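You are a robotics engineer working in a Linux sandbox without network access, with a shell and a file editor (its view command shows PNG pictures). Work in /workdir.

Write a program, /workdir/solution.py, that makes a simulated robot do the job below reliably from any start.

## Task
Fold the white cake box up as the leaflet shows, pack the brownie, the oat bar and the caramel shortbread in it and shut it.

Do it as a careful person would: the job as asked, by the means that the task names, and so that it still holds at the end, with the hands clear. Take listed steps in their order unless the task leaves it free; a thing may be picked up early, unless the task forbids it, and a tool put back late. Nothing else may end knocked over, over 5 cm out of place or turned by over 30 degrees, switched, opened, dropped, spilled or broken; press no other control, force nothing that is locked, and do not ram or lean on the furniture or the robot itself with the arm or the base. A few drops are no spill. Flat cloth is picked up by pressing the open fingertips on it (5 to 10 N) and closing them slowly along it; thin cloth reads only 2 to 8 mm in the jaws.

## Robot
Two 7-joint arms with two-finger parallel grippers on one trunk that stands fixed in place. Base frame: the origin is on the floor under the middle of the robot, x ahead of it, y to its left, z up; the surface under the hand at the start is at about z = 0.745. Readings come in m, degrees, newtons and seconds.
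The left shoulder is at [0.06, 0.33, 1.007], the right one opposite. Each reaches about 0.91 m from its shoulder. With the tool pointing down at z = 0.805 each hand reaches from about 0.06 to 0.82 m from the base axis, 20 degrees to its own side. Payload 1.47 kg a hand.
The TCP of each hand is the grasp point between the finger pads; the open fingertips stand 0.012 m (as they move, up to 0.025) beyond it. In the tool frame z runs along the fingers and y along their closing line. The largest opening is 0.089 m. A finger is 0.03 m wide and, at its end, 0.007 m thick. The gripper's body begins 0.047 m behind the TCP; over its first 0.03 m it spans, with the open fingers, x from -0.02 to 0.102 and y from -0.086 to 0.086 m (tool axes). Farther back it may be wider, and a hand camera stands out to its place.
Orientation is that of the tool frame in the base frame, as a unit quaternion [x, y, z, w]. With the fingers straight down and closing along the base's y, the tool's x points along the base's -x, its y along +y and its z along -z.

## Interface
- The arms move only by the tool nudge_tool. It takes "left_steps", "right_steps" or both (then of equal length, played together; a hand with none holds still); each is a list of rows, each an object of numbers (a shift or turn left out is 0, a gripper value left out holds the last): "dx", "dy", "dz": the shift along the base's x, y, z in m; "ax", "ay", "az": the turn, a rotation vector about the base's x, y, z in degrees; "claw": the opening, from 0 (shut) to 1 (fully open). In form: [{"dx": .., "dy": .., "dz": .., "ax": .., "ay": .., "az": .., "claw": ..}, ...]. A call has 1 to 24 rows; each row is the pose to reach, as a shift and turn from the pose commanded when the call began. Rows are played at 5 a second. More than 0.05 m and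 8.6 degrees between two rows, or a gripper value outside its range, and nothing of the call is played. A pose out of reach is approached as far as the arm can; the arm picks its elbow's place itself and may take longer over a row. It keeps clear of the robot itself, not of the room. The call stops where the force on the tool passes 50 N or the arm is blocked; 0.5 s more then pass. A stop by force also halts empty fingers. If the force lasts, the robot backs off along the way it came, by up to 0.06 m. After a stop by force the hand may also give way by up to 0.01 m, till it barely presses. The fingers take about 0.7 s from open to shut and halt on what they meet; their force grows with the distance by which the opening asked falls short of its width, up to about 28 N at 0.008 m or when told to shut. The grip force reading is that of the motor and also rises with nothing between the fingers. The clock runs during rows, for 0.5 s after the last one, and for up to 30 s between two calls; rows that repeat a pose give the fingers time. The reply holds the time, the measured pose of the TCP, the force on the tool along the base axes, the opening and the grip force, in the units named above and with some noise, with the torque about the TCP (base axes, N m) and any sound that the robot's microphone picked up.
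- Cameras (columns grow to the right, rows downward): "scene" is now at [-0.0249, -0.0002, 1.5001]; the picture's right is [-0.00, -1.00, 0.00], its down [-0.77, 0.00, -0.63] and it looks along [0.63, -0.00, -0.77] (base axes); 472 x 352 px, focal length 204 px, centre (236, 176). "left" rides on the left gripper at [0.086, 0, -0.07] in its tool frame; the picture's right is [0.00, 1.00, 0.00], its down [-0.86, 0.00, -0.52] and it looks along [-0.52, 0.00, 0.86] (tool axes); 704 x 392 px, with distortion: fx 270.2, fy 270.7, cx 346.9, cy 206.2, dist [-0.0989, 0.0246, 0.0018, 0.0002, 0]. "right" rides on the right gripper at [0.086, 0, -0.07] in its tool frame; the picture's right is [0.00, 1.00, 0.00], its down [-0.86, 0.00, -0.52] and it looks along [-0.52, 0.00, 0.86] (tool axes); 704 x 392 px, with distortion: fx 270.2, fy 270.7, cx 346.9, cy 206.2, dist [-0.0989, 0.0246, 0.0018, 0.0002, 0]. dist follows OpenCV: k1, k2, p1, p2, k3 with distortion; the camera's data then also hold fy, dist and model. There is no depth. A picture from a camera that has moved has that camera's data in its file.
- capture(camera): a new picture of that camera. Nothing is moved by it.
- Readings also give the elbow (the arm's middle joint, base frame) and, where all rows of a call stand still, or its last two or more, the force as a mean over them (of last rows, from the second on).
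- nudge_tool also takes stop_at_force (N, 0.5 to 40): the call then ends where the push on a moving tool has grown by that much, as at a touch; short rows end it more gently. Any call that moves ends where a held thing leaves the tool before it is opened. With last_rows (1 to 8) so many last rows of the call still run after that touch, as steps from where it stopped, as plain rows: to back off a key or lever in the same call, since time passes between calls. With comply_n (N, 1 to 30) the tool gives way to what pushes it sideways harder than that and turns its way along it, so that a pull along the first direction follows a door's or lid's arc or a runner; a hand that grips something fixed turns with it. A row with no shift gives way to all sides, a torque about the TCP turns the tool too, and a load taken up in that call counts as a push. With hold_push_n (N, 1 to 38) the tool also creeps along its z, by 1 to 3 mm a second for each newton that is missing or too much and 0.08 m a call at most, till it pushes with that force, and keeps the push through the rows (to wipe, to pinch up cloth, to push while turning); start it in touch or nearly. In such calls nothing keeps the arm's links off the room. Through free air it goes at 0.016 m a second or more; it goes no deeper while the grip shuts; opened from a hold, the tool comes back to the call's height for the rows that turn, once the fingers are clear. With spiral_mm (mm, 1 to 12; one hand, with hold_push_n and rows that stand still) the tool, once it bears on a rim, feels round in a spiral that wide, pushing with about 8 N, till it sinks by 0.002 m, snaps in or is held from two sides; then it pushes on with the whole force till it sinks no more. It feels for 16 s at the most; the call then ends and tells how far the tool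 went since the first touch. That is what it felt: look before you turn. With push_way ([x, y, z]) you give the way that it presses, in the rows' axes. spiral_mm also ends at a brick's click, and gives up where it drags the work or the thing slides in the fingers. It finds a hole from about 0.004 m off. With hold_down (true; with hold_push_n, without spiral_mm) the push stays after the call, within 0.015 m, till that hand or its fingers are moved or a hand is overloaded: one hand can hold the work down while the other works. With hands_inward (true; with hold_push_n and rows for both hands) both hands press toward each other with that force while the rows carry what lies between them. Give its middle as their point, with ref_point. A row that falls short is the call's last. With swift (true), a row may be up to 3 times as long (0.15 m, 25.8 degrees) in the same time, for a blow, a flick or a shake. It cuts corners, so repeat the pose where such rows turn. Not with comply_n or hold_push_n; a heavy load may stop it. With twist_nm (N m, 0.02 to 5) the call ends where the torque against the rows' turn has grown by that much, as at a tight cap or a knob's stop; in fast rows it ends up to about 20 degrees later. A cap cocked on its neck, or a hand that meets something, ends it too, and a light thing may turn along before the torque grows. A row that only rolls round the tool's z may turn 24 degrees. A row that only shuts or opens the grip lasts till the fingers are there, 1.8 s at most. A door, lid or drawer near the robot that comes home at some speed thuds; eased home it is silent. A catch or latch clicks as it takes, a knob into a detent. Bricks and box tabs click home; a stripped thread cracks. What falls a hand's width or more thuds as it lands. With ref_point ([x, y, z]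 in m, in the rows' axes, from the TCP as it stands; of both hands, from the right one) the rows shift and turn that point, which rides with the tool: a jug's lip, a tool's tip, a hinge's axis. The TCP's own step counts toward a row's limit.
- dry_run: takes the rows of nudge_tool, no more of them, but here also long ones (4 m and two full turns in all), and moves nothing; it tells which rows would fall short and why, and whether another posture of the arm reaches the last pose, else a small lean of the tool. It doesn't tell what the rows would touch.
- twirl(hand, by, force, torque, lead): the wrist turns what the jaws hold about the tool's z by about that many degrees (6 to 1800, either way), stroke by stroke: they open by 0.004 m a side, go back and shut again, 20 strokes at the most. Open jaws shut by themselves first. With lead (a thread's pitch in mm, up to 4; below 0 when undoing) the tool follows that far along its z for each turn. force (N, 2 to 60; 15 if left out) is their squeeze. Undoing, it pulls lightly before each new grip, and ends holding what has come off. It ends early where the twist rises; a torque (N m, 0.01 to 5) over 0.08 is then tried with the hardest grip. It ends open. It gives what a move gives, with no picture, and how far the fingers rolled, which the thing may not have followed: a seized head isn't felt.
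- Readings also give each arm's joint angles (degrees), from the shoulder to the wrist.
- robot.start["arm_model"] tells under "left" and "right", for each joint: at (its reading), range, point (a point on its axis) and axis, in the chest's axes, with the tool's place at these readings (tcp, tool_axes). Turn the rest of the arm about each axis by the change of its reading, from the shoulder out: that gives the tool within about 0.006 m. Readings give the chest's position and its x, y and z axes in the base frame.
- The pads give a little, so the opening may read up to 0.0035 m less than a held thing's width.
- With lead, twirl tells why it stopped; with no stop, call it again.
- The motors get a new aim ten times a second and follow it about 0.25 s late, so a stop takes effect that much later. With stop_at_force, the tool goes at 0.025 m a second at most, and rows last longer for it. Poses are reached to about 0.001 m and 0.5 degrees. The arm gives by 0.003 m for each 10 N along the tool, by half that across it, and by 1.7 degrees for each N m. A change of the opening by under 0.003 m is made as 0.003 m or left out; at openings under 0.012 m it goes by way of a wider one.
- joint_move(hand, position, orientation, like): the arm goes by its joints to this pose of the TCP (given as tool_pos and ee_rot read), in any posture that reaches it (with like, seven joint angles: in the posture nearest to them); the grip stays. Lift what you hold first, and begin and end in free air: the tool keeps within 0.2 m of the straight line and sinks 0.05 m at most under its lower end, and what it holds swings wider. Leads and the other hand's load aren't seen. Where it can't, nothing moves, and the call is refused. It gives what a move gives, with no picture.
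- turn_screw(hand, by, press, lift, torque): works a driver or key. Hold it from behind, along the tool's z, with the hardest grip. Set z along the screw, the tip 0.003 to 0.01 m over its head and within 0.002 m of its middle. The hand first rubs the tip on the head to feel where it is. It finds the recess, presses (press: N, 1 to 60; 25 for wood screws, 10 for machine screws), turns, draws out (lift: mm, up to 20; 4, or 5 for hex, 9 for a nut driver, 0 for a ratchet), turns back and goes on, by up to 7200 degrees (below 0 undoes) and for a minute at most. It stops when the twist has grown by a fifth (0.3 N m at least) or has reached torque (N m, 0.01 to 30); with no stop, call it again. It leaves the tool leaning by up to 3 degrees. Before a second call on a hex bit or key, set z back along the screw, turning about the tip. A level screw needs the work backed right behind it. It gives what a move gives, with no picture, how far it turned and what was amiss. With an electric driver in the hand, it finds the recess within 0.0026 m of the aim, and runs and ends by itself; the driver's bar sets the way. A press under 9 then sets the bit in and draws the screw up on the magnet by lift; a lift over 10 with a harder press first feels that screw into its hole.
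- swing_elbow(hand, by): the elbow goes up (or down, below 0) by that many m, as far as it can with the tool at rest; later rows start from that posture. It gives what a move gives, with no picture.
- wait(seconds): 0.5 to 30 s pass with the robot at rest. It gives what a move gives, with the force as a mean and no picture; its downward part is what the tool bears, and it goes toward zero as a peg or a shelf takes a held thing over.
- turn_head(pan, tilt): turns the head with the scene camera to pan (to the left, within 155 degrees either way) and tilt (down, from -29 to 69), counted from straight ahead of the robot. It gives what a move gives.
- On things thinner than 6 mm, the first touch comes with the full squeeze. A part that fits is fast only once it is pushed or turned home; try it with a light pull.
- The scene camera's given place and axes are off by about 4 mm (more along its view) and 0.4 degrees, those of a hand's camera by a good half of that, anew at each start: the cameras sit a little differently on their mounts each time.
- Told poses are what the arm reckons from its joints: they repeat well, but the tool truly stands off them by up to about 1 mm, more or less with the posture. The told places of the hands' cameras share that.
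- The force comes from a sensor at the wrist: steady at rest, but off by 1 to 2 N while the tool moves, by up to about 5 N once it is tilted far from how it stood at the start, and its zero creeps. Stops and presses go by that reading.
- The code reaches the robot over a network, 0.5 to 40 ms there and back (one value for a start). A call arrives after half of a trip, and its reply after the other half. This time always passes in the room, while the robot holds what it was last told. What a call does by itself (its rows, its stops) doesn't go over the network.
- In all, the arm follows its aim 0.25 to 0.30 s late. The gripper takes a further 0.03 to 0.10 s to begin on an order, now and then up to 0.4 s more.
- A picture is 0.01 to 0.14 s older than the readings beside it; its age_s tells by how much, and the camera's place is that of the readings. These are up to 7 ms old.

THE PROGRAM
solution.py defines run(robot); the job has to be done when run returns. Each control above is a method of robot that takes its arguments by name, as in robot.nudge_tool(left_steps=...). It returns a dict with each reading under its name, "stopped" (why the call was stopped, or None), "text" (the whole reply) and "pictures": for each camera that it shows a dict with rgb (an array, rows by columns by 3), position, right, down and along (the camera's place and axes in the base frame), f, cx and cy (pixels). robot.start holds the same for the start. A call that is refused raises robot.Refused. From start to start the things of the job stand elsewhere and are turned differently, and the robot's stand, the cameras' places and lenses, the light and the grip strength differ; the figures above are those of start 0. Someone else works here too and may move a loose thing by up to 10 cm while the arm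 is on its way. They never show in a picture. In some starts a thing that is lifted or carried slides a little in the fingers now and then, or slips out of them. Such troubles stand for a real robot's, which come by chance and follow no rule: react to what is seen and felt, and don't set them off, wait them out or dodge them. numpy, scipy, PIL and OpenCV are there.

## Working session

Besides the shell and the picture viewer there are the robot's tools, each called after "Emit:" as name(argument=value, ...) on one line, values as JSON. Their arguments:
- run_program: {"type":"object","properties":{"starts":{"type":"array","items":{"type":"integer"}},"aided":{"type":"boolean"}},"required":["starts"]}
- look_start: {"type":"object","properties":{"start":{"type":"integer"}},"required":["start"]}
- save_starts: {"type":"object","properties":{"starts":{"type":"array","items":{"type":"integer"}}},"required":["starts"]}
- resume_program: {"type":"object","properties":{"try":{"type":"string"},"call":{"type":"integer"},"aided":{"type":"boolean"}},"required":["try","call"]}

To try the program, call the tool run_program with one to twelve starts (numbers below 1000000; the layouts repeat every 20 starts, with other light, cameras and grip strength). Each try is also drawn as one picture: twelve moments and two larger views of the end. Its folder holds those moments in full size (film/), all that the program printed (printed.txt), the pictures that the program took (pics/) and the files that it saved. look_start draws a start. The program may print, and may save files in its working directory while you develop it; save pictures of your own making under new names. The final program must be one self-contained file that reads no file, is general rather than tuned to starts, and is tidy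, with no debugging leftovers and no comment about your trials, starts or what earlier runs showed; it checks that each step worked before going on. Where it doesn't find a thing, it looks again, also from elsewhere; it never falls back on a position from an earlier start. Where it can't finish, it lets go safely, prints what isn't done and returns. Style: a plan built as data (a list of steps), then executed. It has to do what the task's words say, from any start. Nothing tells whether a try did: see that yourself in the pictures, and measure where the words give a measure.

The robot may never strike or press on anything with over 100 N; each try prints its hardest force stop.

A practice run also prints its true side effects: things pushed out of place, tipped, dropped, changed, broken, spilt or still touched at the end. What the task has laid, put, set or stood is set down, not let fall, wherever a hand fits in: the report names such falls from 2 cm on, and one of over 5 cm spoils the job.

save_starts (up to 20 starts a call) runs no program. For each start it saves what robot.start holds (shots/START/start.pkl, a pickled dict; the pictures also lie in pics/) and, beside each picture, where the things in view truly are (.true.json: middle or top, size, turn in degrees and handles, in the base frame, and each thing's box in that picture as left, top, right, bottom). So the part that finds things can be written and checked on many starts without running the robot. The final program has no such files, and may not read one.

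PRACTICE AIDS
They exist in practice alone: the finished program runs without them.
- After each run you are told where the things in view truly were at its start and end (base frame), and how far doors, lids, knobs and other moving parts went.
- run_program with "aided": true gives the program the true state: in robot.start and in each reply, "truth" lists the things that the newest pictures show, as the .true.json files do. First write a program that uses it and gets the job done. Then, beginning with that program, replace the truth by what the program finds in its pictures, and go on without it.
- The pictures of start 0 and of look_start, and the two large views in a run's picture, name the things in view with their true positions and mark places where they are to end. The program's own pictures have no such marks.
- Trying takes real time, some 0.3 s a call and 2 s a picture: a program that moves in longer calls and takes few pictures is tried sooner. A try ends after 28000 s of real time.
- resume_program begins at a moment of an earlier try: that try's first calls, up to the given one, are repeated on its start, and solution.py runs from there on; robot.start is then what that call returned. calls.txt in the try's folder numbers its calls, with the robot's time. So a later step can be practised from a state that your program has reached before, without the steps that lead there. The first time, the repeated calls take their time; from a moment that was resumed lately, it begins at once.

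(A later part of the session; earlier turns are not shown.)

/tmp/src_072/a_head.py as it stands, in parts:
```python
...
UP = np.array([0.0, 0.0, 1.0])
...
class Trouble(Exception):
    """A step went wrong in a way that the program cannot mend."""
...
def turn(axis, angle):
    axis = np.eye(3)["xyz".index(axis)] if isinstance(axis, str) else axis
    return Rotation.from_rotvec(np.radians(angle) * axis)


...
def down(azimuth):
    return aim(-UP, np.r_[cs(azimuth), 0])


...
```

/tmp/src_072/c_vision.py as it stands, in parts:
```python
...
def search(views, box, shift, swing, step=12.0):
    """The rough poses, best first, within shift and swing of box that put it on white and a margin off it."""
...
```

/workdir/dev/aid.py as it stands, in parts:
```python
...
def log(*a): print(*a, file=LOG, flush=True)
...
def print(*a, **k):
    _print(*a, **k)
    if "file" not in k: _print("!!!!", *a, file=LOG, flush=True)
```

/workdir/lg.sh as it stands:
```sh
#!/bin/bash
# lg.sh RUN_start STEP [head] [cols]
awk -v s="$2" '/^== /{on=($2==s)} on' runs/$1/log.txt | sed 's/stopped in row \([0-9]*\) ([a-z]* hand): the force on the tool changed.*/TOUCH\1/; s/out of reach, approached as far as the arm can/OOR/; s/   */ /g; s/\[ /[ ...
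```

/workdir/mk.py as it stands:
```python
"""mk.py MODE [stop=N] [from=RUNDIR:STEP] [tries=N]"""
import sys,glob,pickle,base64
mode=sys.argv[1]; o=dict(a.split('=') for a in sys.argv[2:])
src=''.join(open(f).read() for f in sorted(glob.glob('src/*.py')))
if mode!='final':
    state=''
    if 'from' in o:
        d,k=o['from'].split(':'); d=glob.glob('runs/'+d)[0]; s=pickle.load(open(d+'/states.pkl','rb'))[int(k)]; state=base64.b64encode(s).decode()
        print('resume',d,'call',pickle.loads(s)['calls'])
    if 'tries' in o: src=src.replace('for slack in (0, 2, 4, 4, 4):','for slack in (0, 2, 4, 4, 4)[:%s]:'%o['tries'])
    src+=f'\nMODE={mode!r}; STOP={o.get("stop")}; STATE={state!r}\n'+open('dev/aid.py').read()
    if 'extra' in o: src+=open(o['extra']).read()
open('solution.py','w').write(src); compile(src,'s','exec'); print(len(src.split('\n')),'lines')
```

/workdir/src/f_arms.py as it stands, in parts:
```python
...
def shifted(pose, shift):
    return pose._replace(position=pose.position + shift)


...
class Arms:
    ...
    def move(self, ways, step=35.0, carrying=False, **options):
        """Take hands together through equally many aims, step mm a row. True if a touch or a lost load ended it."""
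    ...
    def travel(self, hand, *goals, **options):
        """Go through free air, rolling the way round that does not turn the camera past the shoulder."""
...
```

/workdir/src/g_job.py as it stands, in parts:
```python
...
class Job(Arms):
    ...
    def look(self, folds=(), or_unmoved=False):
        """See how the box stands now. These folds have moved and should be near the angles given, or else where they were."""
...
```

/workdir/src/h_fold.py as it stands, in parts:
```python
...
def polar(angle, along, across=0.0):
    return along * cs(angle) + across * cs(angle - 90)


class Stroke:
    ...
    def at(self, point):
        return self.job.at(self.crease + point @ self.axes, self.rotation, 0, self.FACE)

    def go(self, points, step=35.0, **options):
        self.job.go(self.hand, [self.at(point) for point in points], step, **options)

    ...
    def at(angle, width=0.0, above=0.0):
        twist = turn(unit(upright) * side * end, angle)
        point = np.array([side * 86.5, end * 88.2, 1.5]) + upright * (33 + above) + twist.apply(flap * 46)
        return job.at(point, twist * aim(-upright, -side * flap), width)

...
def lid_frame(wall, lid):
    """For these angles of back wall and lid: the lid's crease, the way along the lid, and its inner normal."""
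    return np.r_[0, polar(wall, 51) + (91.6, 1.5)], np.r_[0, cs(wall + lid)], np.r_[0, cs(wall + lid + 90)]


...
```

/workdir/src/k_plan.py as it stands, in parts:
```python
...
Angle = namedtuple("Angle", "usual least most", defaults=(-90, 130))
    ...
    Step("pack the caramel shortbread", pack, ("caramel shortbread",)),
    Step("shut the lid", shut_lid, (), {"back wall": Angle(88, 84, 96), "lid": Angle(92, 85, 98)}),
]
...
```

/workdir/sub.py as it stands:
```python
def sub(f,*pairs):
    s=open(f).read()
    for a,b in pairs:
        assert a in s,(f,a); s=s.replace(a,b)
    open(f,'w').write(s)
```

Emit:
resume_program(try="078_start203", call=438, aided=true)

```text
start 203: the program ran to its end; ended at 753 s after 26 calls; force stops 0; side effects: none; picture: runs/085_start203/film.png
truly, at the start (base frame, m): white cake box middle [0.443, 0.097, 0.746], turned 36.0 degrees; brownie middle [0.623, -0.229, 0.765], turned 77.0 degrees; white cake box inside top [0.442, 0.099, 0.748], turned 36.0 degrees; oat bar middle [0.537, -0.203, 0.764], turned 70.0 degrees; caramel shortbread middle [0.451, -0.177, 0.764], turned 75.0 degrees; serving slate middle [0.537, -0.203, 0.749], turned 73.0 degrees; white cake box left front ear middle [0.423, -0.064, 0.746], turned to -0.0 degrees (shut 90.0, open 0.0); white cake box inner wall middle [0.547, -0.043, 0.746], turned to -0.0 degrees (shut 90.0, open 0.0); white cake box back wall middle [0.374, 0.191, 0.746], turned to -0.0 degrees (shut 90.0, open 0.0); white cake box wall top middle [0.53, -0.02, 0.746], turned to -0.0 degrees (shut 90.0, open 0.0); white cake box right back ear middle [0.464, 0.258, 0.746], turned to 0.0 degrees (shut 90.0, open 0.0); white cake box right side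 middle [0.533, 0.164, 0.746], turned to -0.0 degrees (shut 90.0, open 0.0); white cake box front wall middle [0.513, 0.003, 0.746], turned to -0.0 degrees (shut 90.0, open 0.0); white cake box left back ear middle [0.284, 0.125, 0.746], turned to 0.0 degrees (shut 90.0, open 0.0); white cake box lid middle [0.307, 0.282, 0.746], turned to -0.0 degrees (shut 90.0, open 0.0); white cake box left side middle [0.353, 0.03, 0.746], turned to 0.0 degrees (shut 90.0, open 0.0)
truly, at the end (base frame, m): white cake box middle [0.481, 0.143, 0.746], turned -1.0 degrees; white cake box wall top middle [0.479, 0.055, 0.798], turned to 78.6 degrees (shut 90.0, open 0.0); white cake box back wall middle [0.482, 0.235, 0.772], turned to 90.0 degrees (shut 90.0, open 0.0); white cake box lid flap middle [0.479, 0.062, 0.776], turned to 89.9 degrees (shut 90.0, open 0.0); white cake box front wall middle [0.479, 0.051, 0.772], turned to 89.6 degrees (shut 90.0, open 0.0); white cake box inner wall middle [0.479, 0.059, 0.774], turned to 100.4 degrees (shut 90.0, open 0.0); white cake box right front ear middle [0.537, 0.054, 0.772], turned to 89.6 degrees (shut 90.0, open 0.0); white cake box right back ear middle [0.54, 0.231, 0.772], turned to 89.6 degrees (shut 90.0, open 0.0); white cake box lid middle [0.481, 0.148, 0.797], turned to 90.3 degrees (shut 90.0, open 0.0); white cake box left lid wing middle [0.399, 0.146, 0.777], turned to 90.3 degrees (shut 90.0, open 0.0); white cake box right lid wing middle [0.562, 0.144, 0.777], turned to 90.6 degrees (shut 90.0, open 0.0); white cake box left side middle [0.394, 0.145, 0.772], turned to 89.2 degrees (shut 90.0, open 0.0); white cake box right side middle [0.567, 0.142, 0.772], turned to 89.2 degrees (shut 90.0, open 0.0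); serving slate middle [0.537, -0.203, 0.749], turned 73.0 degrees; cake box leaflet middle [0.808, 0.145, 0.878], turned -93.0 degrees
truly, parts that move: white cake box left front ear turns from 90 (shut) to 0 (open) degrees: -0 at the start, -0 to -0 on the way, -0 at the end; white cake box inner wall turns from 90 (shut) to 0 (open) degrees: -0 at the start, -0 to 100.4 on the way, 100.4 at the end; white cake box back wall turns from 90 (shut) to 0 (open) degrees: -0 at the start, -0 to 90.5 on the way, 90 at the end; white cake box wall top turns from 90 (shut) to 0 (open) degrees: -0 at the start, -0 to 78.7 on the way, 78.6 at the end; white cake box right back ear turns from 90 (shut) to 0 (open) degrees: 0 at the start, 0 to 90.1 on the way, 89.6 at the end; white cake box right side turns from 90 (shut) to 0 (open) degrees: -0 at the start, -0 to 89.2 on the way, 89.2 at the end; white cake box front wall turns from 90 (shut) to 0 (open) degrees: -0 at the start, -0 to 89.6 on the way, 89.6 at the end; white cake box left back ear turns from 90 (shut) to 0 (open) degrees: 0 at the start, 0 to 90 on the way, 89.6 at the end
END None
```

```bash
cd /workdir; ./lg.sh 085_start203 19 60 200 | tail -16
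```

```text
 446 723s L [0.8 129.6 99.7] F[0.8 0.9 0.6] j-87/-21 BW=63 fBE=87 nBE=87 lid=19 |[0 2 1] t0
 447 727s L [1.7 61.6 66.3] F[1.5 2. 3.9] j-70/-7 BW=90 fBE=90 nBE=90 lid=66 |[0 -2 1] t0
 448 728s R [-0.6 -135.8 109.8] F[0.2 -0.1 -0.3] j47/-50 |[0 -3 1] t0
 look [478.7 143.7 0.3] err [-2. 0.2 1.1] 0.92 lid=66.0-0.3 1.3s
 452 734s R [0.8 -75.3 84.7] F[0.8 -4.1 0.8] j51/-51 BW=86 lid=74 T=99 |[2 -1 1] t0
 453 737s L [2.5 45.8 65.4] F[0.5 2.7 3.1] j-66/-3 R [0.4 -80.1 62.1] F[1. -3.7 -0.2] j50/-53 BW=89 lid=78 T=104 |[1 -1 1] t0
 454 739s L [2.8 44.1 61. ] F[-1.9 4.4 13.3] j-62/0 R [-0.6 -84.1 59.7] F[0.1 -4.8 -0.1] j49/-53 BW=90 lid=82 T=96 |[2 -1 1] t0
 455 740s R [-0.2 -85.4 63.3] F[0.1 -0. 0. ] j49/-54 lid=86 T=93 |[2 -1 1] t0
 456 742s R [-0. -135.2 110.1] F[-0.1 -0.3 0. ] j47/-50 |[2 -1 1] t0
 457 744s R [0.8 -68.3 105.7] F[0.6 -0.5 0.2] j69/3 lid=88 |[2 -1 1] t0
 458 748s R [-0.1 -68.2 55.4] F[0.4 0.1 1. ] j66/-4 lid=90 T=90 |[2 -1 1] t0
 459 750s L [1.6 71.6 135.5] F[0.3 -0.4 0.1] j-97/-1 |[2 -1 1] t0
 460 752s R [-0.3 -68.6 61.9] F[0.1 -0.3 -0.1] j66/-3 |[2 -1 1] t0
 461 753s L [1.1 138.9 199.5] F[0.1 -0.8 0.2] j-113/8 R [-0.3 -140.1 200.2] F[-0.3 0. -0.1] j72/21 |[2 -1 1] t0
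 look [478.8 143. -0.9] err [-1.7 -0.4 0.1] 0.89 BW=90.0-1.7 lid=90.3+1.4 0.3s
!!!! END None
```

```bash
cd /workdir; cat > mg.py <<'E'
import sys,re,glob,collections,numpy as np
S=collections.defaultdict(lambda: collections.defaultdict(list))
for d in sorted(sum((glob.glob('runs/'+a+'*') for a in sys.argv[1:]),[])):
    try: L=open(d+'/log.txt').read().split('\n')
    except: continue
    step=None; last=None; n=0; F=0; t=0; E=0
    for l in L+['== 99 end']:
        if l.startswith('== '):
            if step is not None:
                S[step]['F'].append(F); S[step]['calls'].append(n); S[step]['tilt'].append(t); S[step]['err'].append(E)
                for k,a,e in re.findall(r'(\w+)=(-?[\d.]+)([+-][\d.]+)',last or ''): S[step][k].append(float(a)); S[step]['d'+k].append(float(e))
            step=int(l.split()[1]); last=None; n=0; F=0; t=0; E=0
        elif 'look' in l[:10]:
            last=l; E=max(E,np.abs(np.array(re.search(r'err \[(.*?)\]',l)[1].split(),float)[:2]).max())
        else:
            n+=1
            for f in re.findall(r'F\[(.*?)\]',l): F=max(F,np.linalg.norm(np.array(f.split(),float)))
            m=re.search(r'\] t(\d+)',l); t=max(t,int(m[1]) if m else 0)
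for s,v in S.items(): print(s,' '.join('%s %.0f..%.0f'%(k,min(x),max(x)) if k not in('F','tilt','err') else '%s %.0f'%(k,max(x)) for k,x in v.items()))
E
python3 mg.py 078 082; grep -l "no longer\|slipped\|!!!! [a-z]" runs/082*/log.txt; grep -h "heard\|blocked\|out of reach" runs/082*/log.txt | sed 's/.*t[0-9]* //' | cut -c1-70 | sort | uniq -c | sort -rn | head
```

```text
0 F 1 calls 8..8 tilt 0 err 0
1 F 15 calls 8..22 tilt 0 err 3
2 F 30 calls 24..31 tilt 0 err 2 fS 88..91 dfS -2..-1 fFE -40..-37 dfFE -1..1 fBE -40..-37 dfBE -1..1
3 F 31 calls 26..29 tilt 0 err 3 nS 89..90 dnS -3..-1 nFE -40..-39 dnFE -2..1 nBE -40..-39 dnBE -1..2
4 F 28 calls 16..20 tilt 0 err 3 nFE 84..85 dnFE -1..2
5 F 29 calls 8..11 tilt 0 err 2 fFE 84..88 dfFE -1..2
6 F 27 calls 15..19 tilt 0 err 2 FW 37..39 dFW -1..2 WT 1..7 dWT -3..2 IW 21..28 dIW -3..5
7 F 37 calls 24..30 tilt 1 err 3 FW 90..90 dFW -2..1 WT 78..81 dWT -1..2 IW 98..101 dIW -1..2
8 F 12 calls 0..13 tilt 0 err 2
9 F 17 calls 14..16 tilt 0 err 2 nBE 85..87 dnBE -2..1
10 F 17 calls 9..11 tilt 0 err 2 fBE 86..86 dfBE -1..2
11 F 31 calls 14..20 tilt 0 err 4 lid 8..11 dlid -0..0 T 1..1 dT -1..1
12 F 33 calls 8..10 tilt 0 err 3 BW 26..35 dBW -2..1 lid 8..14 dlid -2..2 T -1..3 dT -4..2
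13 F 31 calls 12..14 tilt 0 err 2 fWg 90..93 dfWg -4..1
14 F 31 calls 14..15 tilt 0 err 3 nWg 90..92 dnWg -2..6
15 F 31 calls 9..10 tilt 0 err 3 T 48..50 dT -4..-0
16 F 3 calls 20..23 tilt 0 err 3
17 F 3 calls 20..21 tilt 0 err 3
18 F 4 calls 20..40 tilt 0 err 3
19 F 19 calls 18..89 tilt 0 err 5 BW 88..90 dBW -4..1 lid 90..94 dlid -2..4
runs/082_start309/log.txt
     12 heard: click, click
```

```bash
cd /workdir; cat > src/j_shut.py <<'E'
# ---------------------------------------------------------------- shutting

LID_PUSH = ((20, 14, 155, 14), (32, 18, 125, 24), (45, 22, 90, 33), (57, 25, 65, 42), (68, 27, 45, 46), (80, 28, 40, 48),
            (90, 32, 40, 50), (90, 40, 40, 52), (90, 50, 40, 55), (90, 60, 40, 58), (90, 68, 40, 61))
AJAR = 66.0
BACKSTOP, PUSHER, PRESSER = (turn("x", lean) * down(0) for lean in (55, 62, 25))


def behind_lid(job, wall, lid, up, pitch, gap=0.0):
    crease, along, normal = lid_frame(wall, lid)
    return job.at(crease + along * up - normal * (1.5 + gap), turn("x", pitch - 90) * down(0), 0, (0, 7, 0))


def push_lid_over(job):
    """Push back wall and lid over from behind while the right hand backs the front wall."""
    job.travel("left", job.at((0, 350, 230), turn("x", -50) * down(0)))
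    job.travel("right", job.at((0, -130, 100), BACKSTOP))
    job.look()
    job.go("right", [job.at((0, -115, 32), BACKSTOP), job.at((0, -98, 32), BACKSTOP)], 10)
    job.go("left", [job.at((0, 370, 150), turn("x", -70) * down(0)), behind_lid(job, 18, 12, 160, 14, 10)], 20)
    if job.go("left", [behind_lid(job, *stage) for stage in LID_PUSH], 8, stop_at_force=12):
        raise Trouble("the lid's wings jam")
    job.go("right", [job.at((0, -125, 40), PUSHER), job.at((0, -135, 110), PUSHER)])


def hold_ajar(job):
    """Shift the left hand on the lid until the tuck hangs a little higher than the front wall."""
    job.box.update({"back wall": 90, "near back ear": 90, "far back ear": 90, "tuck": min(job.box["tuck"], 50)})
    for _ in range(5):
        job.look({"lid": AJAR})
        excess = job.box["back wall"] + job.box["lid"] - 90 - AJAR
        if abs(excess) < 1.5:
            return
        job.go("left", [shifted(job.aims["left"], UP * np.clip(0.55 * excess, -3, 6))], 2)


def tuck_in(job):
    """Bend the tuck in and lower the lid until the front wall holds the tuck."""
    crease, along, _ = lid_frame(job.box["back wall"], job.box["lid"] + 2.3)
    arc = [crease + along * 174 - np.r_[0, polar(angle, 32, 1.5)] for angle in range(-15, 90, 8)]
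    job.go("right", [job.at(point, PUSHER) for point in [(0, -135, 130)] + arc], 8)
    job.move({"left": [behind_lid(job, 90, 76, 56, 64)], "right": [job.at((0, -78, 63), PUSHER)]}, 2)
    job.move({"left": [behind_lid(job, 90, 85, 56, 67)], "right": [job.at((0, -80, 62), PUSHER)]}, 1.5)
    job.go("right", [job.at((0, -86, 63), PUSHER)], 2)
    job.go("right", [job.at((0, -100, 70), PUSHER), job.at((0, -135, 110), PUSHER)], 10)


def press_lid(job):
    """Press the lid's front down. Tells whether it goes home lightly."""
    job.travel("right", job.at((0, -100, 115), PRESSER), job.at((0, -68, 105), PRESSER))
    return not job.go("right", [job.at((0, -68, 55), PRESSER)], 3, stop_at_force=8)


def shut_lid(job):
    """Push the lid over, guide its tuck in behind the front wall and press it down."""
    if job.box["lid"] > 75:
        press_lid(job)
    else:
        push_lid_over(job)
        for _ in range(4):
            hold_ajar(job)
            tuck_in(job)
            if press_lid(job):
                break
            job.go("right", [job.at((0, -72, 120), PRESSER), job.at((0, -150, 130), PUSHER), job.at((0, -145, 110), PUSHER)], 15)
            job.go("left", [behind_lid(job, 90, 64, 56, 60), behind_lid(job, 90, 64, 40, 60)], 2)
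        else:
            raise Trouble("the tuck does not go in")
        job.go("left", [shifted(job.aims["left"], (0, 30, 80))], 15)
    job.go("right", [shifted(job.aims["right"], UP * 7)], 2)
    job.move({"left": [job.at((0, 140, 200), turn("x", -15) * down(0))], "right": [job.at((0, -140, 200), turn("x", 15) * down(0))]})


E
python3 - <<'E'
from sub import sub
sub('src/k_plan.py',('{"back wall": Angle(88, 84, 96), "lid": Angle(92, 85, 98)}','{"back wall": Angle(88, 82, 96), "lid": Angle(92, 86, 100)}'))
E
cat > dev/x_lid.py <<'E'

_ajar = hold_ajar
COUNT = [0]
def hold_ajar(job):
    global AJAR
    COUNT[0] += 1
    AJAR = {1: 76}.get(COUNT[0], 66)
    _ajar(job)
E
python3 mk.py vision from=078_start203:19 extra=dev/x_lid.py
```

```text
resume runs/078_start203 call 438
1675 lines
```

Emit:
resume_program(try="078_start203", call=438, aided=true)

```text
start 203: the program ran to its end; ended at 976 s after 148 calls; force stops 0; side effects: none; picture: runs/086_start203/film.png
truly, at the start (base frame, m): white cake box middle [0.443, 0.097, 0.746], turned 36.0 degrees; brownie middle [0.623, -0.229, 0.765], turned 77.0 degrees; white cake box inside top [0.442, 0.099, 0.748], turned 36.0 degrees; oat bar middle [0.537, -0.203, 0.764], turned 70.0 degrees; caramel shortbread middle [0.451, -0.177, 0.764], turned 75.0 degrees; serving slate middle [0.537, -0.203, 0.749], turned 73.0 degrees; white cake box left front ear middle [0.423, -0.064, 0.746], turned to -0.0 degrees (shut 90.0, open 0.0); white cake box inner wall middle [0.547, -0.043, 0.746], turned to -0.0 degrees (shut 90.0, open 0.0); white cake box back wall middle [0.374, 0.191, 0.746], turned to -0.0 degrees (shut 90.0, open 0.0); white cake box wall top middle [0.53, -0.02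, 0.746], turned to -0.0 degrees (shut 90.0, open 0.0); white cake box right back ear middle [0.464, 0.258, 0.746], turned to 0.0 degrees (shut 90.0, open 0.0); white cake box right side middle [0.533, 0.164, 0.746], turned to -0.0 degrees (shut 90.0, open 0.0); white cake box front wall middle [0.513, 0.003, 0.746], turned to -0.0 degrees (shut 90.0, open 0.0); white cake box left back ear middle [0.284, 0.125, 0.746], turned to 0.0 degrees (shut 90.0, open 0.0); white cake box lid middle [0.307, 0.282, 0.746], turned to -0.0 degrees (shut 90.0, open 0.0); white cake box left side middle [0.353, 0.03, 0.746], turned to 0.0 degrees (shut 90.0, open 0.0)
truly, at the end (base frame, m): white cake box middle [0.486, 0.192, 0.746], turned 1.0 degrees; brownie middle [0.446, 0.215, 0.76], turned 91.0 degrees; white cake box inside top [0.486, 0.193, 0.748], turned 1.0 degrees; oat bar middle [0.507, 0.156, 0.759], turned 1.0 degrees; caramel shortbread middle [0.516, 0.229, 0.759], turned 91.0 degrees; white cake box lid middle [0.485, 0.286, 0.869], turned to 55.9 degrees (shut 90.0, open 0.0); white cake box lid flap middle [0.486, 0.24, 0.963], turned to 37.0 degrees (shut 90.0, open 0.0); white cake box wall top middle [0.487, 0.103, 0.799], turned to 73.8 degrees (shut 90.0, open 0.0); white cake box front wall middle [0.487, 0.1, 0.772], turned to 89.7 degrees (shut 90.0, open 0.0); white cake box inner wall middle [0.487, 0.107, 0.774], turned to 105.1 degrees (shut 90.0, open 0.0); white cake box left lid wing middle [0.402, 0.264, 0.866], turned to 87.7 degrees (shut 90.0, open 0.0); white cake box right lid wing middle [0.568, 0.267, 0.866], turned to 87.7 degrees (shut 90.0, open 0.0); white cake box back wall middle [0.485, 0.299, 0.767], turned to 53.1 degrees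 (shut 90.0, open 0.0); white cake box left back ear middle [0.427, 0.281, 0.772], turned to 86.6 degrees (shut 90.0, open 0.0); white cake box right back ear middle [0.543, 0.282, 0.772], turned to 86.6 degrees (shut 90.0, open 0.0); white cake box left side middle [0.399, 0.19, 0.772], turned to 89.0 degrees (shut 90.0, open 0.0)
truly, parts that move: white cake box left front ear turns from 90 (shut) to 0 (open) degrees: -0 at the start, -0 to -0 on the way, -0 at the end; white cake box inner wall turns from 90 (shut) to 0 (open) degrees: -0 at the start, -0 to 105.1 on the way, 105.1 at the end; white cake box back wall turns from 90 (shut) to 0 (open) degrees: -0 at the start, -0 to 90.5 on the way, 53.1 at the end; white cake box wall top turns from 90 (shut) to 0 (open) degrees: -0 at the start, -0 to 78.7 on the way, 73.8 at the end; white cake box right back ear turns from 90 (shut) to 0 (open) degrees: 0 at the start, 0 to 98 on the way, 86.6 at the end; white cake box right side turns from 90 (shut) to 0 (open) degrees: -0 at the start, -0 to 89.1 on the way, 89 at the end; white cake box front wall turns from 90 (shut) to 0 (open) degrees: -0 at the start, -0 to 90.5 on the way, 89.7 at the end; white cake box left back ear turns from 90 (shut) to 0 (open) degrees: 0 at the start, 0 to 98 on the way, 86.6 at the end
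shut the lid: the tuck does not go in
shut the lid: the lid's wings jam
shut the lid: the lid's wings jam
shut the lid: the lid's wings jam
shut the lid: the lid's wings jam
FAILED 19 shut the lid
```

```bash
cd /workdir; ./lg.sh 086_start203 19 70 160 | tail -n +10
```

```text
 look [479.2 143.8 0.5] err [-1.3 0.7 1.5] 0.91 lid=65.9+0.1 1.3s
 452 730s L [3.6 61.5 63.4] F[0.3 -0.5 4.3] j-70/-7 lid=73 |[2 -1 1] t0
 look [478.3 143.4 -0.2] err [-2.2 0.2 0.8] 0.92 lid=72.7+0.1 1.3s
 456 732s L [3.7 62.1 61.8] F[1.8 -0.9 4.1] j-69/-7 lid=77 |[3 0 1] t0
 look [479.4 143.5 -0.3] err [-1.2 0.1 0.7] 0.93 lid=76.6-1.0 1.3s
 460 739s R [2. -85.2 56.9] F[0.8 -6.3 3.4] j49/-55 WT=77 FW=90 lid=79 T=74 |[3 9 1] t0
 461 742s L [1.9 46.1 65.5] F[1.2 2.7 3.6] j-65/-2 R [1.3 -81.3 61.8] F[0.5 -4.5 -0.4] j50/-54 WT=76 T=73 |[3 11 1] t0
 462 743s L [1.2 43.3 58. ] F[-1.7 2.6 8.4] j-61/1 R [0.4 -79.8 61.9] F[0. -0.2 -0.1] j50/-54 lid=86 T=36 |[3 11 1] t0
 463 745s R [-0.2 -86.1 63.8] F[0.2 -0.1 0.1] j49/-54 |[3 11 1] t0
 464 747s R [0.2 -135.8 109.8] F[0.2 -0.5 -0.7] j47/-50 T=35 |[3 11 1] t0
 465 749s R [0.2 -68.3 105.6] F[0.3 -0.2 0.1] j69/3 |[3 11 1] t0
 466 753s R [0.3 -67.9 61.7] F[-0.6 -0.7 2.3] j66/-3 lid=87 T=21 |[3 11 1] t0 TOUCH17
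 467 756s R [0. -145.4 109.1] F[0.1 0. 0. ] j44/-51 T=31 |[3 11 1] t0
 468 760s L [2.2 63.3 69. ] F[0.8 -0.7 2. ] j-71/-8 BW=86 lid=76 T=37 |[3 11 1] t0
 look [481. 155.8 -0.7] err [-0.8 1.9 -0. ] 0.86 lid=75.9-3.5 1.3s
 472 762s L [0.1 51.2 71.5] F[0.2 0.3 0.9] j-72/-8 IW=104 lid=73 |[1 -2 1] t0
 look [481.1 155.5 -0.6] err [-0.7 1.6 0. ] 0.88 lid=72.8-1.9 1.3s
 476 764s L [0.2 51.7 72.3] F[0.3 0.1 0.7] j-72/-8 |[1 -1 1] t0
 look [481.1 155.3 -0.6] err [-0.7 1.4 0. ] 0.86 lid=72.1-1.9 1.4s
 480 770s R [0.4 -71.7 80.2] F[0.4 -2.7 0.2] j50/-50 lid=76 T=84 |[1 12 1] t0
 481 773s L [1.9 44.3 65.5] F[0.6 -0.1 0.9] j-66/-4 R [0.5 -78.6 62. ] F[0. -1.5 0.9] j49/-53 BW=87 lid=84 T=65 |[1 13 1] t0
 482 775s L [2.2 41.7 58.8] F[-0.3 -1.3 4.8] j-62/-2 R [0. -80.7 60.9] F[0.5 -0.3 0. ] j48/-53 BW=89 lid=87 T=36 |[1 13 1] t0
 483 776s R [-0.4 -86.3 62.3] F[-0.1 -0. 0.2] j48/-53 |[1 13 1] t0
 484 779s R [-0.1 -135.6 108.9] F[0. 0. -0.1] j46/-50 |[1 13 1] t0
 485 781s R [-0.4 -67.7 103.4] F[0.3 -0.3 -0.4] j67/5 |[1 13 1] t0
 486 785s R [0.3 -67.5 61.5] F[-0.1 0.2 2.3] j64/-1 BW=88 lid=90 T=22 |[1 13 1] t0 TOUCH17
 487 788s R [0.2 -145.5 109. ] F[0. -0.1 -0.1] j43/-50 T=31 |[1 13 1] t0
 488 792s L [2.2 63.2 69.6] F[0.2 -0.3 1.5] j-72/-10 BW=86 lid=76 T=37 |[1 13 1] t0
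 look [480.5 170.9 0.4] err [-1.7 2.7 1. ] 0.89 lid=76.0-4.2 1.4s
 492 794s L [3.8 47.5 72.4] F[0. 0. 1.1] j-73/-10 lid=74 |[1 -3 1] t0
 look [480.7 170.4 0.5] err [-1.6 2.1 1. ] 0.89 lid=73.5-3.7 1.4s
 496 796s L [3.7 48.4 73.9] F[0.1 0.3 0.4] j-74/-10 lid=72 |[1 -2 1] t0
 look [480.5 170.1 0.5] err [-1.7 1.9 1. ] 0.89 lid=72.1-2.9 1.3s
 500 803s R [-0.2 -72.4 81.2] F[0.5 -1.9 0.2] j49/-50 lid=77 T=72 |[1 16 1] t0
 501 805s L [3. 45.1 65.8] F[0.5 -0.1 0.8] j-70/-6 R [-0.5 -78.2 61.9] F[-0. -0.8 0.1] j48/-52 BW=87 lid=84 T=60 |[1 16 1] t0
 502 807s L [2.3 42.9 59.4] F[-1.2 0.2 4.9] j-66/-4 R [0.4 -79.9 60.9] F[0.2 -0.1 0.1] j47/-52 BW=88 lid=88 fWg=90 T=37 |[1 16 1] t0
 503 808s R [-0. -86.6 62.7] F[0.3 -0.1 -0.2] j47/-53 |[1 16 1] t0
 504 810s R [-0.1 -135.2 108.9] F[0.1 -0. 0. ] j44/-49 |[1 16 1] t0
 505 812s R [-0.5 -68. 103.7] F[0.3 -0.1 0.2] j66/6 T=36 |[1 16 1] t0
 506 816s R [0.3 -68.2 60.7] F[-0.1 -1.3 1.7] j64/0 lid=89 T=28 |[1 16 1] t0 TOUCH17
 507 819s R [-0.2 -145.6 109.6] F[0.1 -0.1 -0.4] j42/-49 T=34 |[1 16 1] t0
 508 824s L [2.4 63.5 70.8] F[0.3 -0.1 1.6] j-76/-12 BW=86 lid=76 T=37 |[1 16 1] t0
 look [479.9 188.4 0.5] err [-1.5 2. 0.8] 0.91 lid=76.1-3.5 1.3s
 512 826s L [2.8 45.6 73.3] F[0.2 -0. 0.6] j-76/-12 lid=74 |[1 -2 1] t0
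 look [480. 188.2 0.4] err [-1.4 1.7 0.7] 0.91 lid=73.6-3.0 1.4s
 516 828s L [2.4 45.7 75.4] F[0.2 -0.1 0.7] j-77/-12 lid=72 |[1 -2 1] t0
 look [480. 187.6 0.4] err [-1.4 1.2 0.7] 0.90 lid=71.8-2.3 1.4s
 520 835s R [-0.2 -71.5 82.1] F[-0. -1.6 0.4] j48/-49 lid=77 T=70 |[0 17 1] t0
 521 837s L [2.7 45.5 66.7] F[0.2 -0.1 0.5] j-73/-9 R [0.2 -78.5 63.2] F[0.4 -0.4 0.4] j47/-52 BW=87 lid=84 T=57 nWg=89 |[0 17 1] t0
 522 839s L [2.9 43.9 60. ] F[-0.2 -0.3 3.1] j-69/-6 R [-0.2 -80.6 61.6] F[0.2 -0.1 0. ] j47/-52 BW=88 lid=88 T=41 |[0 17 1] t0
 523 840s R [-0.3 -86.5 63.2] F[0.4 0.1 -0.2] j47/-52 |[0 17 1] t0
 524 843s R [0.4 -135.7 109.8] F[0.5 -0.2 -0.2] j44/-48 |[0 17 1] t0
 525 844s R [0.7 -68.6 104.9] F[1. -0.2 -0.1] j65/8 |[0 17 1] t0
 526 848s R [0.4 -68.4 60.3] F[-0. -0.8 0.6] j63/3 lid=89 T=30 |[0 17 1] t0 TOUCH17
 527 851s R [0.4 -146. 110.1] F[0.2 -0.3 -0.1] j41/-49 T=36 |[0 17 1] t0
 528 856s L [2.7 64.1 71.3] F[0.1 0.2 1.4] j-78/-14 BW=86 lid=76 T=37 |[0 17 1] t0
!!!! shut the lid: the tuck does not go in
 529 858s L [2.5 110.8 178.8] F[0.5 -0.4 0.4] j-111/-13 BW=53 fBE=87 nBE=87 lid=56 |[0 17 1] t0
 530 862s R [0.2 -224.9 181.9] F[0.2 -0. -0.2] j35/-41 |[0 17 1] t0
 look [479.8 210.4 0.7] err [-0.6 4.9 0.4] 0.79 BW=53.2+8.2 lid=55.9-8.4 4.9s
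 534 869s L [0.6 348.9 230. ] F[0.9 -0.7 0.3] j-90/-24 |[0 -5 1] t0
```

```bash
cd /workdir; python3 - <<'E'
from sub import sub
sub('src/j_shut.py',
('''def hold_ajar(job):
    """Shift the left hand on the lid until the tuck hangs a little higher than the front wall."""''',
'''def hold_ajar(job, up):
    """Shift the left hand, which bears on the lid so far up it, until the tuck hangs a little higher than the front wall."""'''),
("        if abs(excess) < 1.5:","        if -110 / up < excess < 1.5:"),
("np.clip(0.55 * excess, -3, 6)","np.clip(excess * up / 70, -3, 6)"),
("""        for _ in range(4):
            hold_ajar(job)
""","""        for up in (40, 14, 14, 14):
            hold_ajar(job, up)
"""),
("behind_lid(job, 90, 64, 40, 60)], 2)","behind_lid(job, 90, 64, 14, 60), behind_lid(job, 90, 72, 14, 60)], 3)"))
E
sed -i 's/def hold_ajar(job)/def hold_ajar(job, up)/; s/_ajar(job)$/_ajar(job, up)/' dev/x_lid.py
python3 mk.py vision from=078_start203:19 extra=dev/x_lid.py tries=1
```

```text
resume runs/078_start203 call 438
1675 lines
```

Emit:
resume_program(try="078_start203", call=438, aided=true)

```text
start 203: the program ran to its end; ended at 794 s after 54 calls; force stops 0; side effects: none; picture: runs/087_start203/film.png
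truly, at the start (base frame, m): white cake box middle [0.443, 0.097, 0.746], turned 36.0 degrees; brownie middle [0.623, -0.229, 0.765], turned 77.0 degrees; white cake box inside top [0.442, 0.099, 0.748], turned 36.0 degrees; oat bar middle [0.537, -0.203, 0.764], turned 70.0 degrees; caramel shortbread middle [0.451, -0.177, 0.764], turned 75.0 degrees; serving slate middle [0.537, -0.203, 0.749], turned 73.0 degrees; white cake box left front ear middle [0.423, -0.064, 0.746], turned to -0.0 degrees (shut 90.0, open 0.0); white cake box inner wall middle [0.547, -0.043, 0.746], turned to -0.0 degrees (shut 90.0, open 0.0); white cake box back wall middle [0.374, 0.191, 0.746], turned to -0.0 degrees (shut 90.0, open 0.0); white cake box wall top middle [0.53, -0.02, 0.746], turned to -0.0 degrees (shut 90.0, open 0.0); white cake box right back ear middle [0.464, 0.258, 0.746], turned to 0.0 degrees (shut 90.0, open 0.0); white cake box right side middle [0.533, 0.164, 0.746], turned to -0.0 degrees (shut 90.0, open 0.0); white cake box front wall middle [0.513, 0.003, 0.746], turned to -0.0 degrees (shut 90.0, open 0.0); white cake box left back ear middle [0.284, 0.125, 0.746], turned to 0.0 degrees (shut 90.0, open 0.0); white cake box lid middle [0.307, 0.282, 0.746], turned to -0.0 degrees (shut 90.0, open 0.0); white cake box left side middle [0.353, 0.03, 0.746], turned to 0.0 degrees (shut 90.0, open 0.0)
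truly, at the end (base frame, m): white cake box middle [0.482, 0.156, 0.746], turned -1.0 degrees; white cake box wall top middle [0.481, 0.068, 0.798], turned to 74.4 degrees (shut 90.0, open 0.0); white cake box back wall middle [0.483, 0.249, 0.772], turned to 87.6 degrees (shut 90.0, open 0.0); white cake box front wall middle [0.481, 0.065, 0.772], turned to 89.7 degrees (shut 90.0, open 0.0); white cake box inner wall middle [0.481, 0.072, 0.774], turned to 104.5 degrees (shut 90.0, open 0.0); white cake box lid flap middle [0.481, 0.076, 0.774], turned to 86.6 degrees (shut 90.0, open 0.0); white cake box right back ear middle [0.541, 0.244, 0.772], turned to 89.5 degrees (shut 90.0, open 0.0); white cake box right front ear middle [0.538, 0.067, 0.772], turned to 89.6 degrees (shut 90.0, open 0.0); white cake box lid middle [0.482, 0.163, 0.796], turned to 93.1 degrees (shut 90.0, open 0.0); white cake box right lid wing middle [0.564, 0.159, 0.776], turned to 89.5 degrees (shut 90.0, open 0.0); white cake box left lid wing middle [0.4, 0.161, 0.776], turned to 89.3 degrees (shut 90.0, open 0.0); white cake box right side middle [0.569, 0.155, 0.772], turned to 89.4 degrees (shut 90.0, open 0.0); white cake box left side middle [0.395, 0.157, 0.772], turned to 89.4 degrees (shut 90.0, open 0.0); serving slate middle [0.537, -0.203, 0.749], turned 73.0 degrees; cake box leaflet middle [0.808, 0.145, 0.878], turned -93.0 degrees
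truly, parts that move: white cake box left front ear turns from 90 (shut) to 0 (open) degrees: -0 at the start, -0 to -0 on the way, -0 at the end; white cake box inner wall turns from 90 (shut) to 0 (open) degrees: -0 at the start, -0 to 104.5 on the way, 104.5 at the end; white cake box back wall turns from 90 (shut) to 0 (open) degrees: -0 at the start, -0 to 90.5 on the way, 87.6 at the end; white cake box wall top turns from 90 (shut) to 0 (open) degrees: -0 at the start, -0 to 78.7 on the way, 74.4 at the end; white cake box right back ear turns from 90 (shut) to 0 (open) degrees: 0 at the start, 0 to 91.9 on the way, 89.5 at the end; white cake box right side turns from 90 (shut) to 0 (open) degrees: -0 at the start, -0 to 89.4 on the way, 89.4 at the end; white cake box front wall turns from 90 (shut) to 0 (open) degrees: -0 at the start, -0 to 90.5 on the way, 89.7 at the end; white cake box left back ear turns from 90 (shut) to 0 (open) degrees: 0 at the start, 0 to 90.1 on the way, 89.5 at the end
END None
```

```bash
cd /workdir; ./lg.sh 087_start203 19 48 160 | tail -n +18
```

```text
 461 746s R [0.2 -68.6 105.8] F[0.1 -0.3 -0.1] j68/4 T=37 |[3 7 1] t0
 462 751s R [0.5 -68.2 62. ] F[-0.4 -1.2 2.7] j66/-2 lid=88 T=21 |[3 7 1] t0 TOUCH17
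 463 754s R [-0.1 -145.2 108.6] F[0.1 -0.3 0. ] j44/-51 fBE=90 T=32 |[3 7 1] t0
 464 759s L [3.7 83.2 57.5] F[-0.6 -2.2 6.5] j-71/-10 BW=87 fBE=89 lid=86 T=37 |[3 7 1] t0
 look [480.1 150.9 0. ] err [-1.8 0.4 0.8] 0.94 lid=85.7-3.0 1.8s
 468 762s L [3.1 77.1 59.7] F[0. 0.4 2.3] j-72/-10 lid=78 |[2 0 1] t0
 look [480.2 151.2 0.1] err [-1.6 0.5 0.7] 0.86 lid=78.5-3.0 1.7s
 472 764s L [3. 77. 61.] F[0.2 0.8 1.4] j-72/-10 lid=72 |[2 0 1] t0
 look [481.3 151.4 -0.6] err [-0.5 0.5 0.1] 0.89 lid=72.5-2.7 1.7s
 476 768s L [0.6 77. 61.9] F[2. 0.4 2.3] j-73/-11 BW=86 lid=70 |[1 0 1] t0
 look [481.4 151.6 -0.6] err [-0.4 0.8 0.1] 0.87 lid=70.1-3.2 1.7s
 480 774s R [0.8 -72.1 84.8] F[0.5 -4.9 0.9] j50/-50 lid=76 T=96 |[1 4 1] t0
 481 779s L [2.1 44.2 65.9] F[0.2 1.3 2. ] j-66/-4 R [-0.5 -77.8 62. ] F[0.1 0. -0.1] j49/-53 FW=90 lid=82 fWg=90 T=92 |[1 5 1] t0
 482 780s L [2.1 42.3 57.5] F[0. -0.3 3.4] j-60/-1 R [-0.2 -80.2 60.7] F[0.3 0. 0.1] j48/-53 BW=87 lid=90 T=89 nWg=89 |[1 4 1] t0
 483 782s R [-0.2 -86.1 61.8] F[0.2 -0.1 -0.1] j48/-54 |[1 4 1] t0
 484 784s R [-0.9 -135.3 108.2] F[-0. 0.1 -0.3] j46/-50 |[1 4 1] t0
 485 786s R [0.3 -68.1 103.2] F[0.2 -0.4 -0.2] j67/4 |[1 4 1] t0
 486 790s R [0.3 -68.1 53.5] F[-0.1 0.2 1.3] j64/-2 lid=93 T=87 |[1 4 1] t0
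 487 791s L [2.1 72.8 137.6] F[0.2 -0.2 0.5] j-97/-5 |[1 4 1] t0
 488 793s R [-0.4 -68.2 60.4] F[0.4 -0.1 0. ] j64/-1 |[1 4 1] t0
 489 794s L [2. 140.1 200.8] F[-0.1 -0. -0.1] j-113/5 R [-0.7 -140.1 198.1] F[-0.1 -0.3 -0.4] j71/22 |[1 4 1] t0
 look [478.8 156.3 -1.3] err [-3.1 0. -0.7] 0.86 BW=87.6+0.1 lid=93.1+0.5 0.4s
!!!! END None
```

```bash
cd /workdir; python3 - <<'E'
from sub import sub
sub('src/j_shut.py',("behind_lid(job, 90, 64, 14, 60), behind_lid(job, 90, 72, 14, 60)], 3)","behind_lid(job, 90, 58, 14, 60)], 3)"))
E
python3 mk.py vision; python3 mock.py 480 150 | tail -1; rm -rf /tmp/src_088; cp -r src /tmp/src_088
```

```text
1667 lines
shut the lid                             t=1436 low=  29 stretch= 602 gap=  37
```

Emit:
run_program(starts=[312,313,314,315,316,317,318,319,329,326,330,327], aided=true)

```text
start 312: the program ran to its end; ended at 787 s after 495 calls; force stops 0; side effects: none; picture: runs/088_start312/film.png
truly, at the start (base frame, m): white cake box middle [0.493, 0.122, 0.746], turned 7.0 degrees; brownie middle [0.394, -0.374, 0.765], turned -8.0 degrees; white cake box inside top [0.493, 0.124, 0.748], turned 7.0 degrees; oat bar middle [0.412, -0.286, 0.764], turned -15.0 degrees; caramel shortbread middle [0.43, -0.198, 0.764], turned -10.0 degrees; white cake box front wall middle [0.508, 0.006, 0.746], turned to -0.0 degrees (shut 90.0, open 0.0); white cake box left side middle [0.382, 0.108, 0.746], turned to 0.0 degrees (shut 90.0, open 0.0); white cake box left front ear middle [0.397, -0.009, 0.746], turned to -0.0 degrees (shut 90.0, open 0.0); white cake box wall top middle [0.512, -0.023, 0.746], turned to -0.0 degrees (shut 90.0, open 0.0); white cake box inner wall middle [0.515, -0.051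, 0.746], turned to 0.0 degrees (shut 90.0, open 0.0); serving slate middle [0.412, -0.286, 0.749], turned -12.0 degrees; white cake box right side middle [0.605, 0.136, 0.746], turned to 0.0 degrees (shut 90.0, open 0.0); white cake box right front ear middle [0.619, 0.019, 0.746], turned to -0.0 degrees (shut 90.0, open 0.0); white cake box back wall middle [0.479, 0.238, 0.746], turned to -0.0 degrees (shut 90.0, open 0.0); white cake box left back ear middle [0.368, 0.224, 0.746], turned to 0.0 degrees (shut 90.0, open 0.0); cake box leaflet middle [0.736, 0.197, 0.878], turned -87.0 degrees
truly, at the end (base frame, m): white cake box middle [0.436, 0.151, 0.746], turned 2.0 degrees; white cake box wall top middle [0.439, 0.062, 0.798], turned to 81.3 degrees (shut 90.0, open 0.0); white cake box front wall middle [0.439, 0.059, 0.772], turned to 89.5 degrees (shut 90.0, open 0.0); white cake box lid flap middle [0.439, 0.069, 0.775], turned to 89.8 degrees (shut 90.0, open 0.0); white cake box back wall middle [0.433, 0.242, 0.772], turned to 90.0 degrees (shut 90.0, open 0.0); white cake box inner wall middle [0.439, 0.066, 0.773], turned to 97.8 degrees (shut 90.0, open 0.0); white cake box right front ear middle [0.497, 0.064, 0.772], turned to 89.6 degrees (shut 90.0, open 0.0); white cake box right back ear middle [0.491, 0.241, 0.772], turned to 89.6 degrees (shut 90.0, open 0.0); white cake box lid middle [0.436, 0.156, 0.797], turned to 90.4 degrees (shut 90.0, open 0.0); white cake box left lid wing middle [0.354, 0.15, 0.777], turned to 90.6 degrees (shut 90.0, open 0.0); white cake box right lid wing middle [0.518, 0.155, 0.777], turned to 90.7 degrees (shut 90.0, open 0.0); white cake box left side middle [0.349, 0.148, 0.772], turned to 89.2 degrees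 (shut 90.0, open 0.0); white cake box right side middle [0.523, 0.154, 0.772], turned to 89.2 degrees (shut 90.0, open 0.0); cake box leaflet middle [0.736, 0.197, 0.878], turned -87.0 degrees; serving slate middle [0.412, -0.286, 0.749], turned -12.0 degrees
truly, parts that move: white cake box front wall turns from 90 (shut) to 0 (open) degrees: -0 at the start, -0.1 to 90.6 on the way, 89.5 at the end; white cake box left side turns from 90 (shut) to 0 (open) degrees: 0 at the start, 0 to 161.4 on the way, 89.2 at the end; white cake box left front ear turns from 90 (shut) to 0 (open) degrees: -0 at the start, -78.9 to 158.1 on the way, 89.6 at the end; white cake box wall top turns from 90 (shut) to 0 (open) degrees: -0 at the start, -0 to 83.5 on the way, 81.3 at the end; white cake box inner wall turns from 90 (shut) to 0 (open) degrees: 0 at the start, 0 to 125.9 on the way, 97.8 at the end; white cake box right side turns from 90 (shut) to 0 (open) degrees: 0 at the start, 0 to 161.1 on the way, 89.2 at the end; white cake box right front ear turns from 90 (shut) to 0 (open) degrees: -0 at the start, -77.8 to 90.6 on the way, 89.6 at the end; white cake box back wall turns from 90 (shut) to 0 (open) degrees: -0 at the start, -0.3 to 90.5 on the way, 90 at the end
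pack the caramel shortbread: the caramel shortbread is no longer there
END None

start 313: the program ran to its end; ended at 753 s after 462 calls; force stops 0; side effects: none; picture: runs/088_start313/film.png
truly, at the start (base frame, m): white cake box middle [0.467, 0.101, 0.746], turned 11.0 degrees; brownie middle [0.746, -0.17, 0.765], turned 98.0 degrees; white cake box inside top [0.466, 0.103, 0.748], turned 11.0 degrees; oat bar middle [0.657, -0.177, 0.764], turned 91.0 degrees; caramel shortbread middle [0.567, -0.183, 0.764], turned 96.0 degrees; white cake box right back ear middle [0.555, 0.237, 0.746], turned to 0.0 degrees (shut 90.0, open 0.0); white cake box right side middle [0.577, 0.122, 0.746], turned to 0.0 degrees (shut 90.0, open 0.0); white cake box back wall middle [0.445, 0.216, 0.746], turned to -0.0 degrees (shut 90.0, open 0.0); white cake box right lid wing middle [0.523, 0.349, 0.746], turned to 0.0 degrees (shut 90.0, open 0.0); white cake box lid middle [0.424, 0.326, 0.746], turned to 0.0 degrees (shut 90.0, open 0.0); white cake box right front ear middle [0.598, 0.007, 0.746], turned to -0.0 degrees (shut 90.0, open 0.0); white cake box left back ear middle [0.335, 0.195, 0.746], turned to 0.0 degrees (shut 90.0, open 0.0); white cake box front wall middle [0.488, -0.014, 0.746], turned to -0.0 degrees (shut 90.0, open 0.0); white cake box left side middle [0.356, 0.08, 0.746], turned to 0.0 degrees (shut 90.0, open 0.0); white cake box wall top middle [0.494, -0.042, 0.746], turned to -0.0 degrees (shut 90.0, open 0.0); cake box leaflet middle [0.846, 0.223, 0.878], turned -98.0 degrees
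truly, at the end (base frame, m): white cake box middle [0.497, 0.152, 0.746], turned -1.0 degrees; white cake box wall top middle [0.495, 0.063, 0.798], turned to 78.4 degrees (shut 90.0, open 0.0); white cake box back wall middle [0.499, 0.243, 0.772], turned to 90.0 degrees (shut 90.0, open 0.0); white cake box front wall middle [0.495, 0.06, 0.772], turned to 89.6 degrees (shut 90.0, open 0.0); white cake box lid flap middle [0.495, 0.071, 0.775], turned to 89.8 degrees (shut 90.0, open 0.0); white cake box inner wall middle [0.495, 0.067, 0.774], turned to 100.7 degrees (shut 90.0, open 0.0); white cake box right front ear middle [0.552, 0.062, 0.772], turned to 89.6 degrees (shut 90.0, open 0.0); white cake box right back ear middle [0.557, 0.239, 0.772], turned to 89.6 degrees (shut 90.0, open 0.0); white cake box lid middle [0.497, 0.157, 0.797], turned to 90.4 degrees (shut 90.0, open 0.0); white cake box left lid wing middle [0.415, 0.156, 0.777], turned to 90.4 degrees (shut 90.0, open 0.0); white cake box right lid wing middle [0.579, 0.152, 0.777], turned to 90.6 degrees (shut 90.0, open 0.0); white cake box left side middle [0.41, 0.154, 0.772], turned to 89.2 degrees (shut 90.0, open 0.0); white cake box right side middle [0.584, 0.15, 0.772], turned to 89.2 degrees (shut 90.0, open 0.0); serving slate middle [0.657, -0.177, 0.749], turned 94.0 degrees; cake box leaflet middle [0.846, 0.223, 0.878], turned -98.0 degrees
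truly, parts that move: white cake box right back ear turns from 90 (shut) to 0 (open) degrees: 0 at the start, -77.4 to 90.1 on the way, 89.6 at the end; white cake box right side turns from 90 (shut) to 0 (open) degrees: 0 at the start, 0 to 160.9 on the way, 89.2 at the end; white cake box back wall turns from 90 (shut) to 0 (open) degrees: -0 at the start, -0.6 to 90.5 on the way, 90 at the end; white cake box right lid wing turns from 90 (shut) to 0 (open) degrees: 0 at the start, 0 to 172 on the way, 90.6 at the end; white cake box lid turns from 90 (shut) to 0 (open) degrees: 0 at the start, -0.3 to 90.4 on the way, 90.4 at the end; white cake box right front ear turns from 90 (shut) to 0 (open) degrees: -0 at the start, -77.4 to 90.2 on the way, 89.6 at the end; white cake box left back ear turns from 90 (shut) to 0 (open) degrees: 0 at the start, -78.4 to 156.3 on the way, 90 at the end; white cake box front wall turns from 90 (shut) to 0 (open) degrees: -0 at the start, -0 to 90.6 on the way, 89.6 at the end
END None

start 314: the program ran to its end; ended at 748 s after 466 calls; force stops 0; side effects: none; picture: runs/088_start314/film.png
truly, at the start (base frame, m): white cake box middle [0.442, 0.145, 0.746], turned 1.0 degrees; brownie middle [0.635, -0.179, 0.765], turned -31.0 degrees; white cake box inside top [0.442, 0.147, 0.748], turned 1.0 degrees; oat bar middle [0.687, -0.105, 0.764], turned -38.0 degrees; caramel shortbread middle [0.738, -0.031, 0.764], turned -33.0 degrees; serving slate middle [0.687, -0.105, 0.749], turned -35.0 degrees; white cake box back wall middle [0.439, 0.262, 0.746], turned to -0.0 degrees (shut 90.0, open 0.0); white cake box left back ear middle [0.327, 0.259, 0.746], turned to 0.0 degrees (shut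 90.0, open 0.0); white cake box left side middle [0.33, 0.142, 0.746], turned to -0.0 degrees (shut 90.0, open 0.0); white cake box right back ear middle [0.551, 0.265, 0.746], turned to 0.0 degrees (shut 90.0, open 0.0); white cake box lid middle [0.436, 0.374, 0.746], turned to 0.0 degrees (shut 90.0, open 0.0); white cake box left lid wing middle [0.334, 0.375, 0.746], turned to 0.0 degrees (shut 90.0, open 0.0); white cake box right side middle [0.554, 0.148, 0.746], turned to 0.0 degrees (shut 90.0, open 0.0); white cake box front wall middle [0.445, 0.028, 0.746], turned to -0.0 degrees (shut 90.0, open 0.0); white cake box right lid wing middle [0.538, 0.38, 0.746], turned to 0.0 degrees (shut 90.0, open 0.0); white cake box left front ear middle [0.333, 0.025, 0.746], turned to -0.0 degrees (shut 90.0, open 0.0)
truly, at the end (base frame, m): white cake box middle [0.482, 0.141, 0.746], turned 2.0 degrees; white cake box wall top middle [0.485, 0.053, 0.798], turned to 78.0 degrees (shut 90.0, open 0.0); white cake box lid flap middle [0.485, 0.06, 0.776], turned to 90.2 degrees (shut 90.0, open 0.0); white cake box back wall middle [0.478, 0.233, 0.772], turned to 90.0 degrees (shut 90.0, open 0.0); white cake box front wall middle [0.485, 0.05, 0.772], turned to 89.6 degrees (shut 90.0, open 0.0); white cake box inner wall middle [0.485, 0.057, 0.774], turned to 101.1 degrees (shut 90.0, open 0.0); white cake box right back ear middle [0.536, 0.232, 0.772], turned to 89.6 degrees (shut 90.0, open 0.0); white cake box right front ear middle [0.543, 0.055, 0.772], turned to 89.6 degrees (shut 90.0, open 0.0); white cake box lid middle [0.481, 0.146, 0.798], turned to 90.0 degrees (shut 90.0, open 0.0); white cake box right lid wing middle [0.563, 0.146, 0.778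], turned to 91.0 degrees (shut 90.0, open 0.0); white cake box left lid wing middle [0.4, 0.14, 0.778], turned to 90.0 degrees (shut 90.0, open 0.0); white cake box left side middle [0.395, 0.138, 0.772], turned to 89.2 degrees (shut 90.0, open 0.0); white cake box right side middle [0.568, 0.145, 0.772], turned to 89.2 degrees (shut 90.0, open 0.0); serving slate middle [0.687, -0.105, 0.749], turned -35.0 degrees; cake box leaflet middle [0.804, 0.383, 0.878], turned -92.0 degrees
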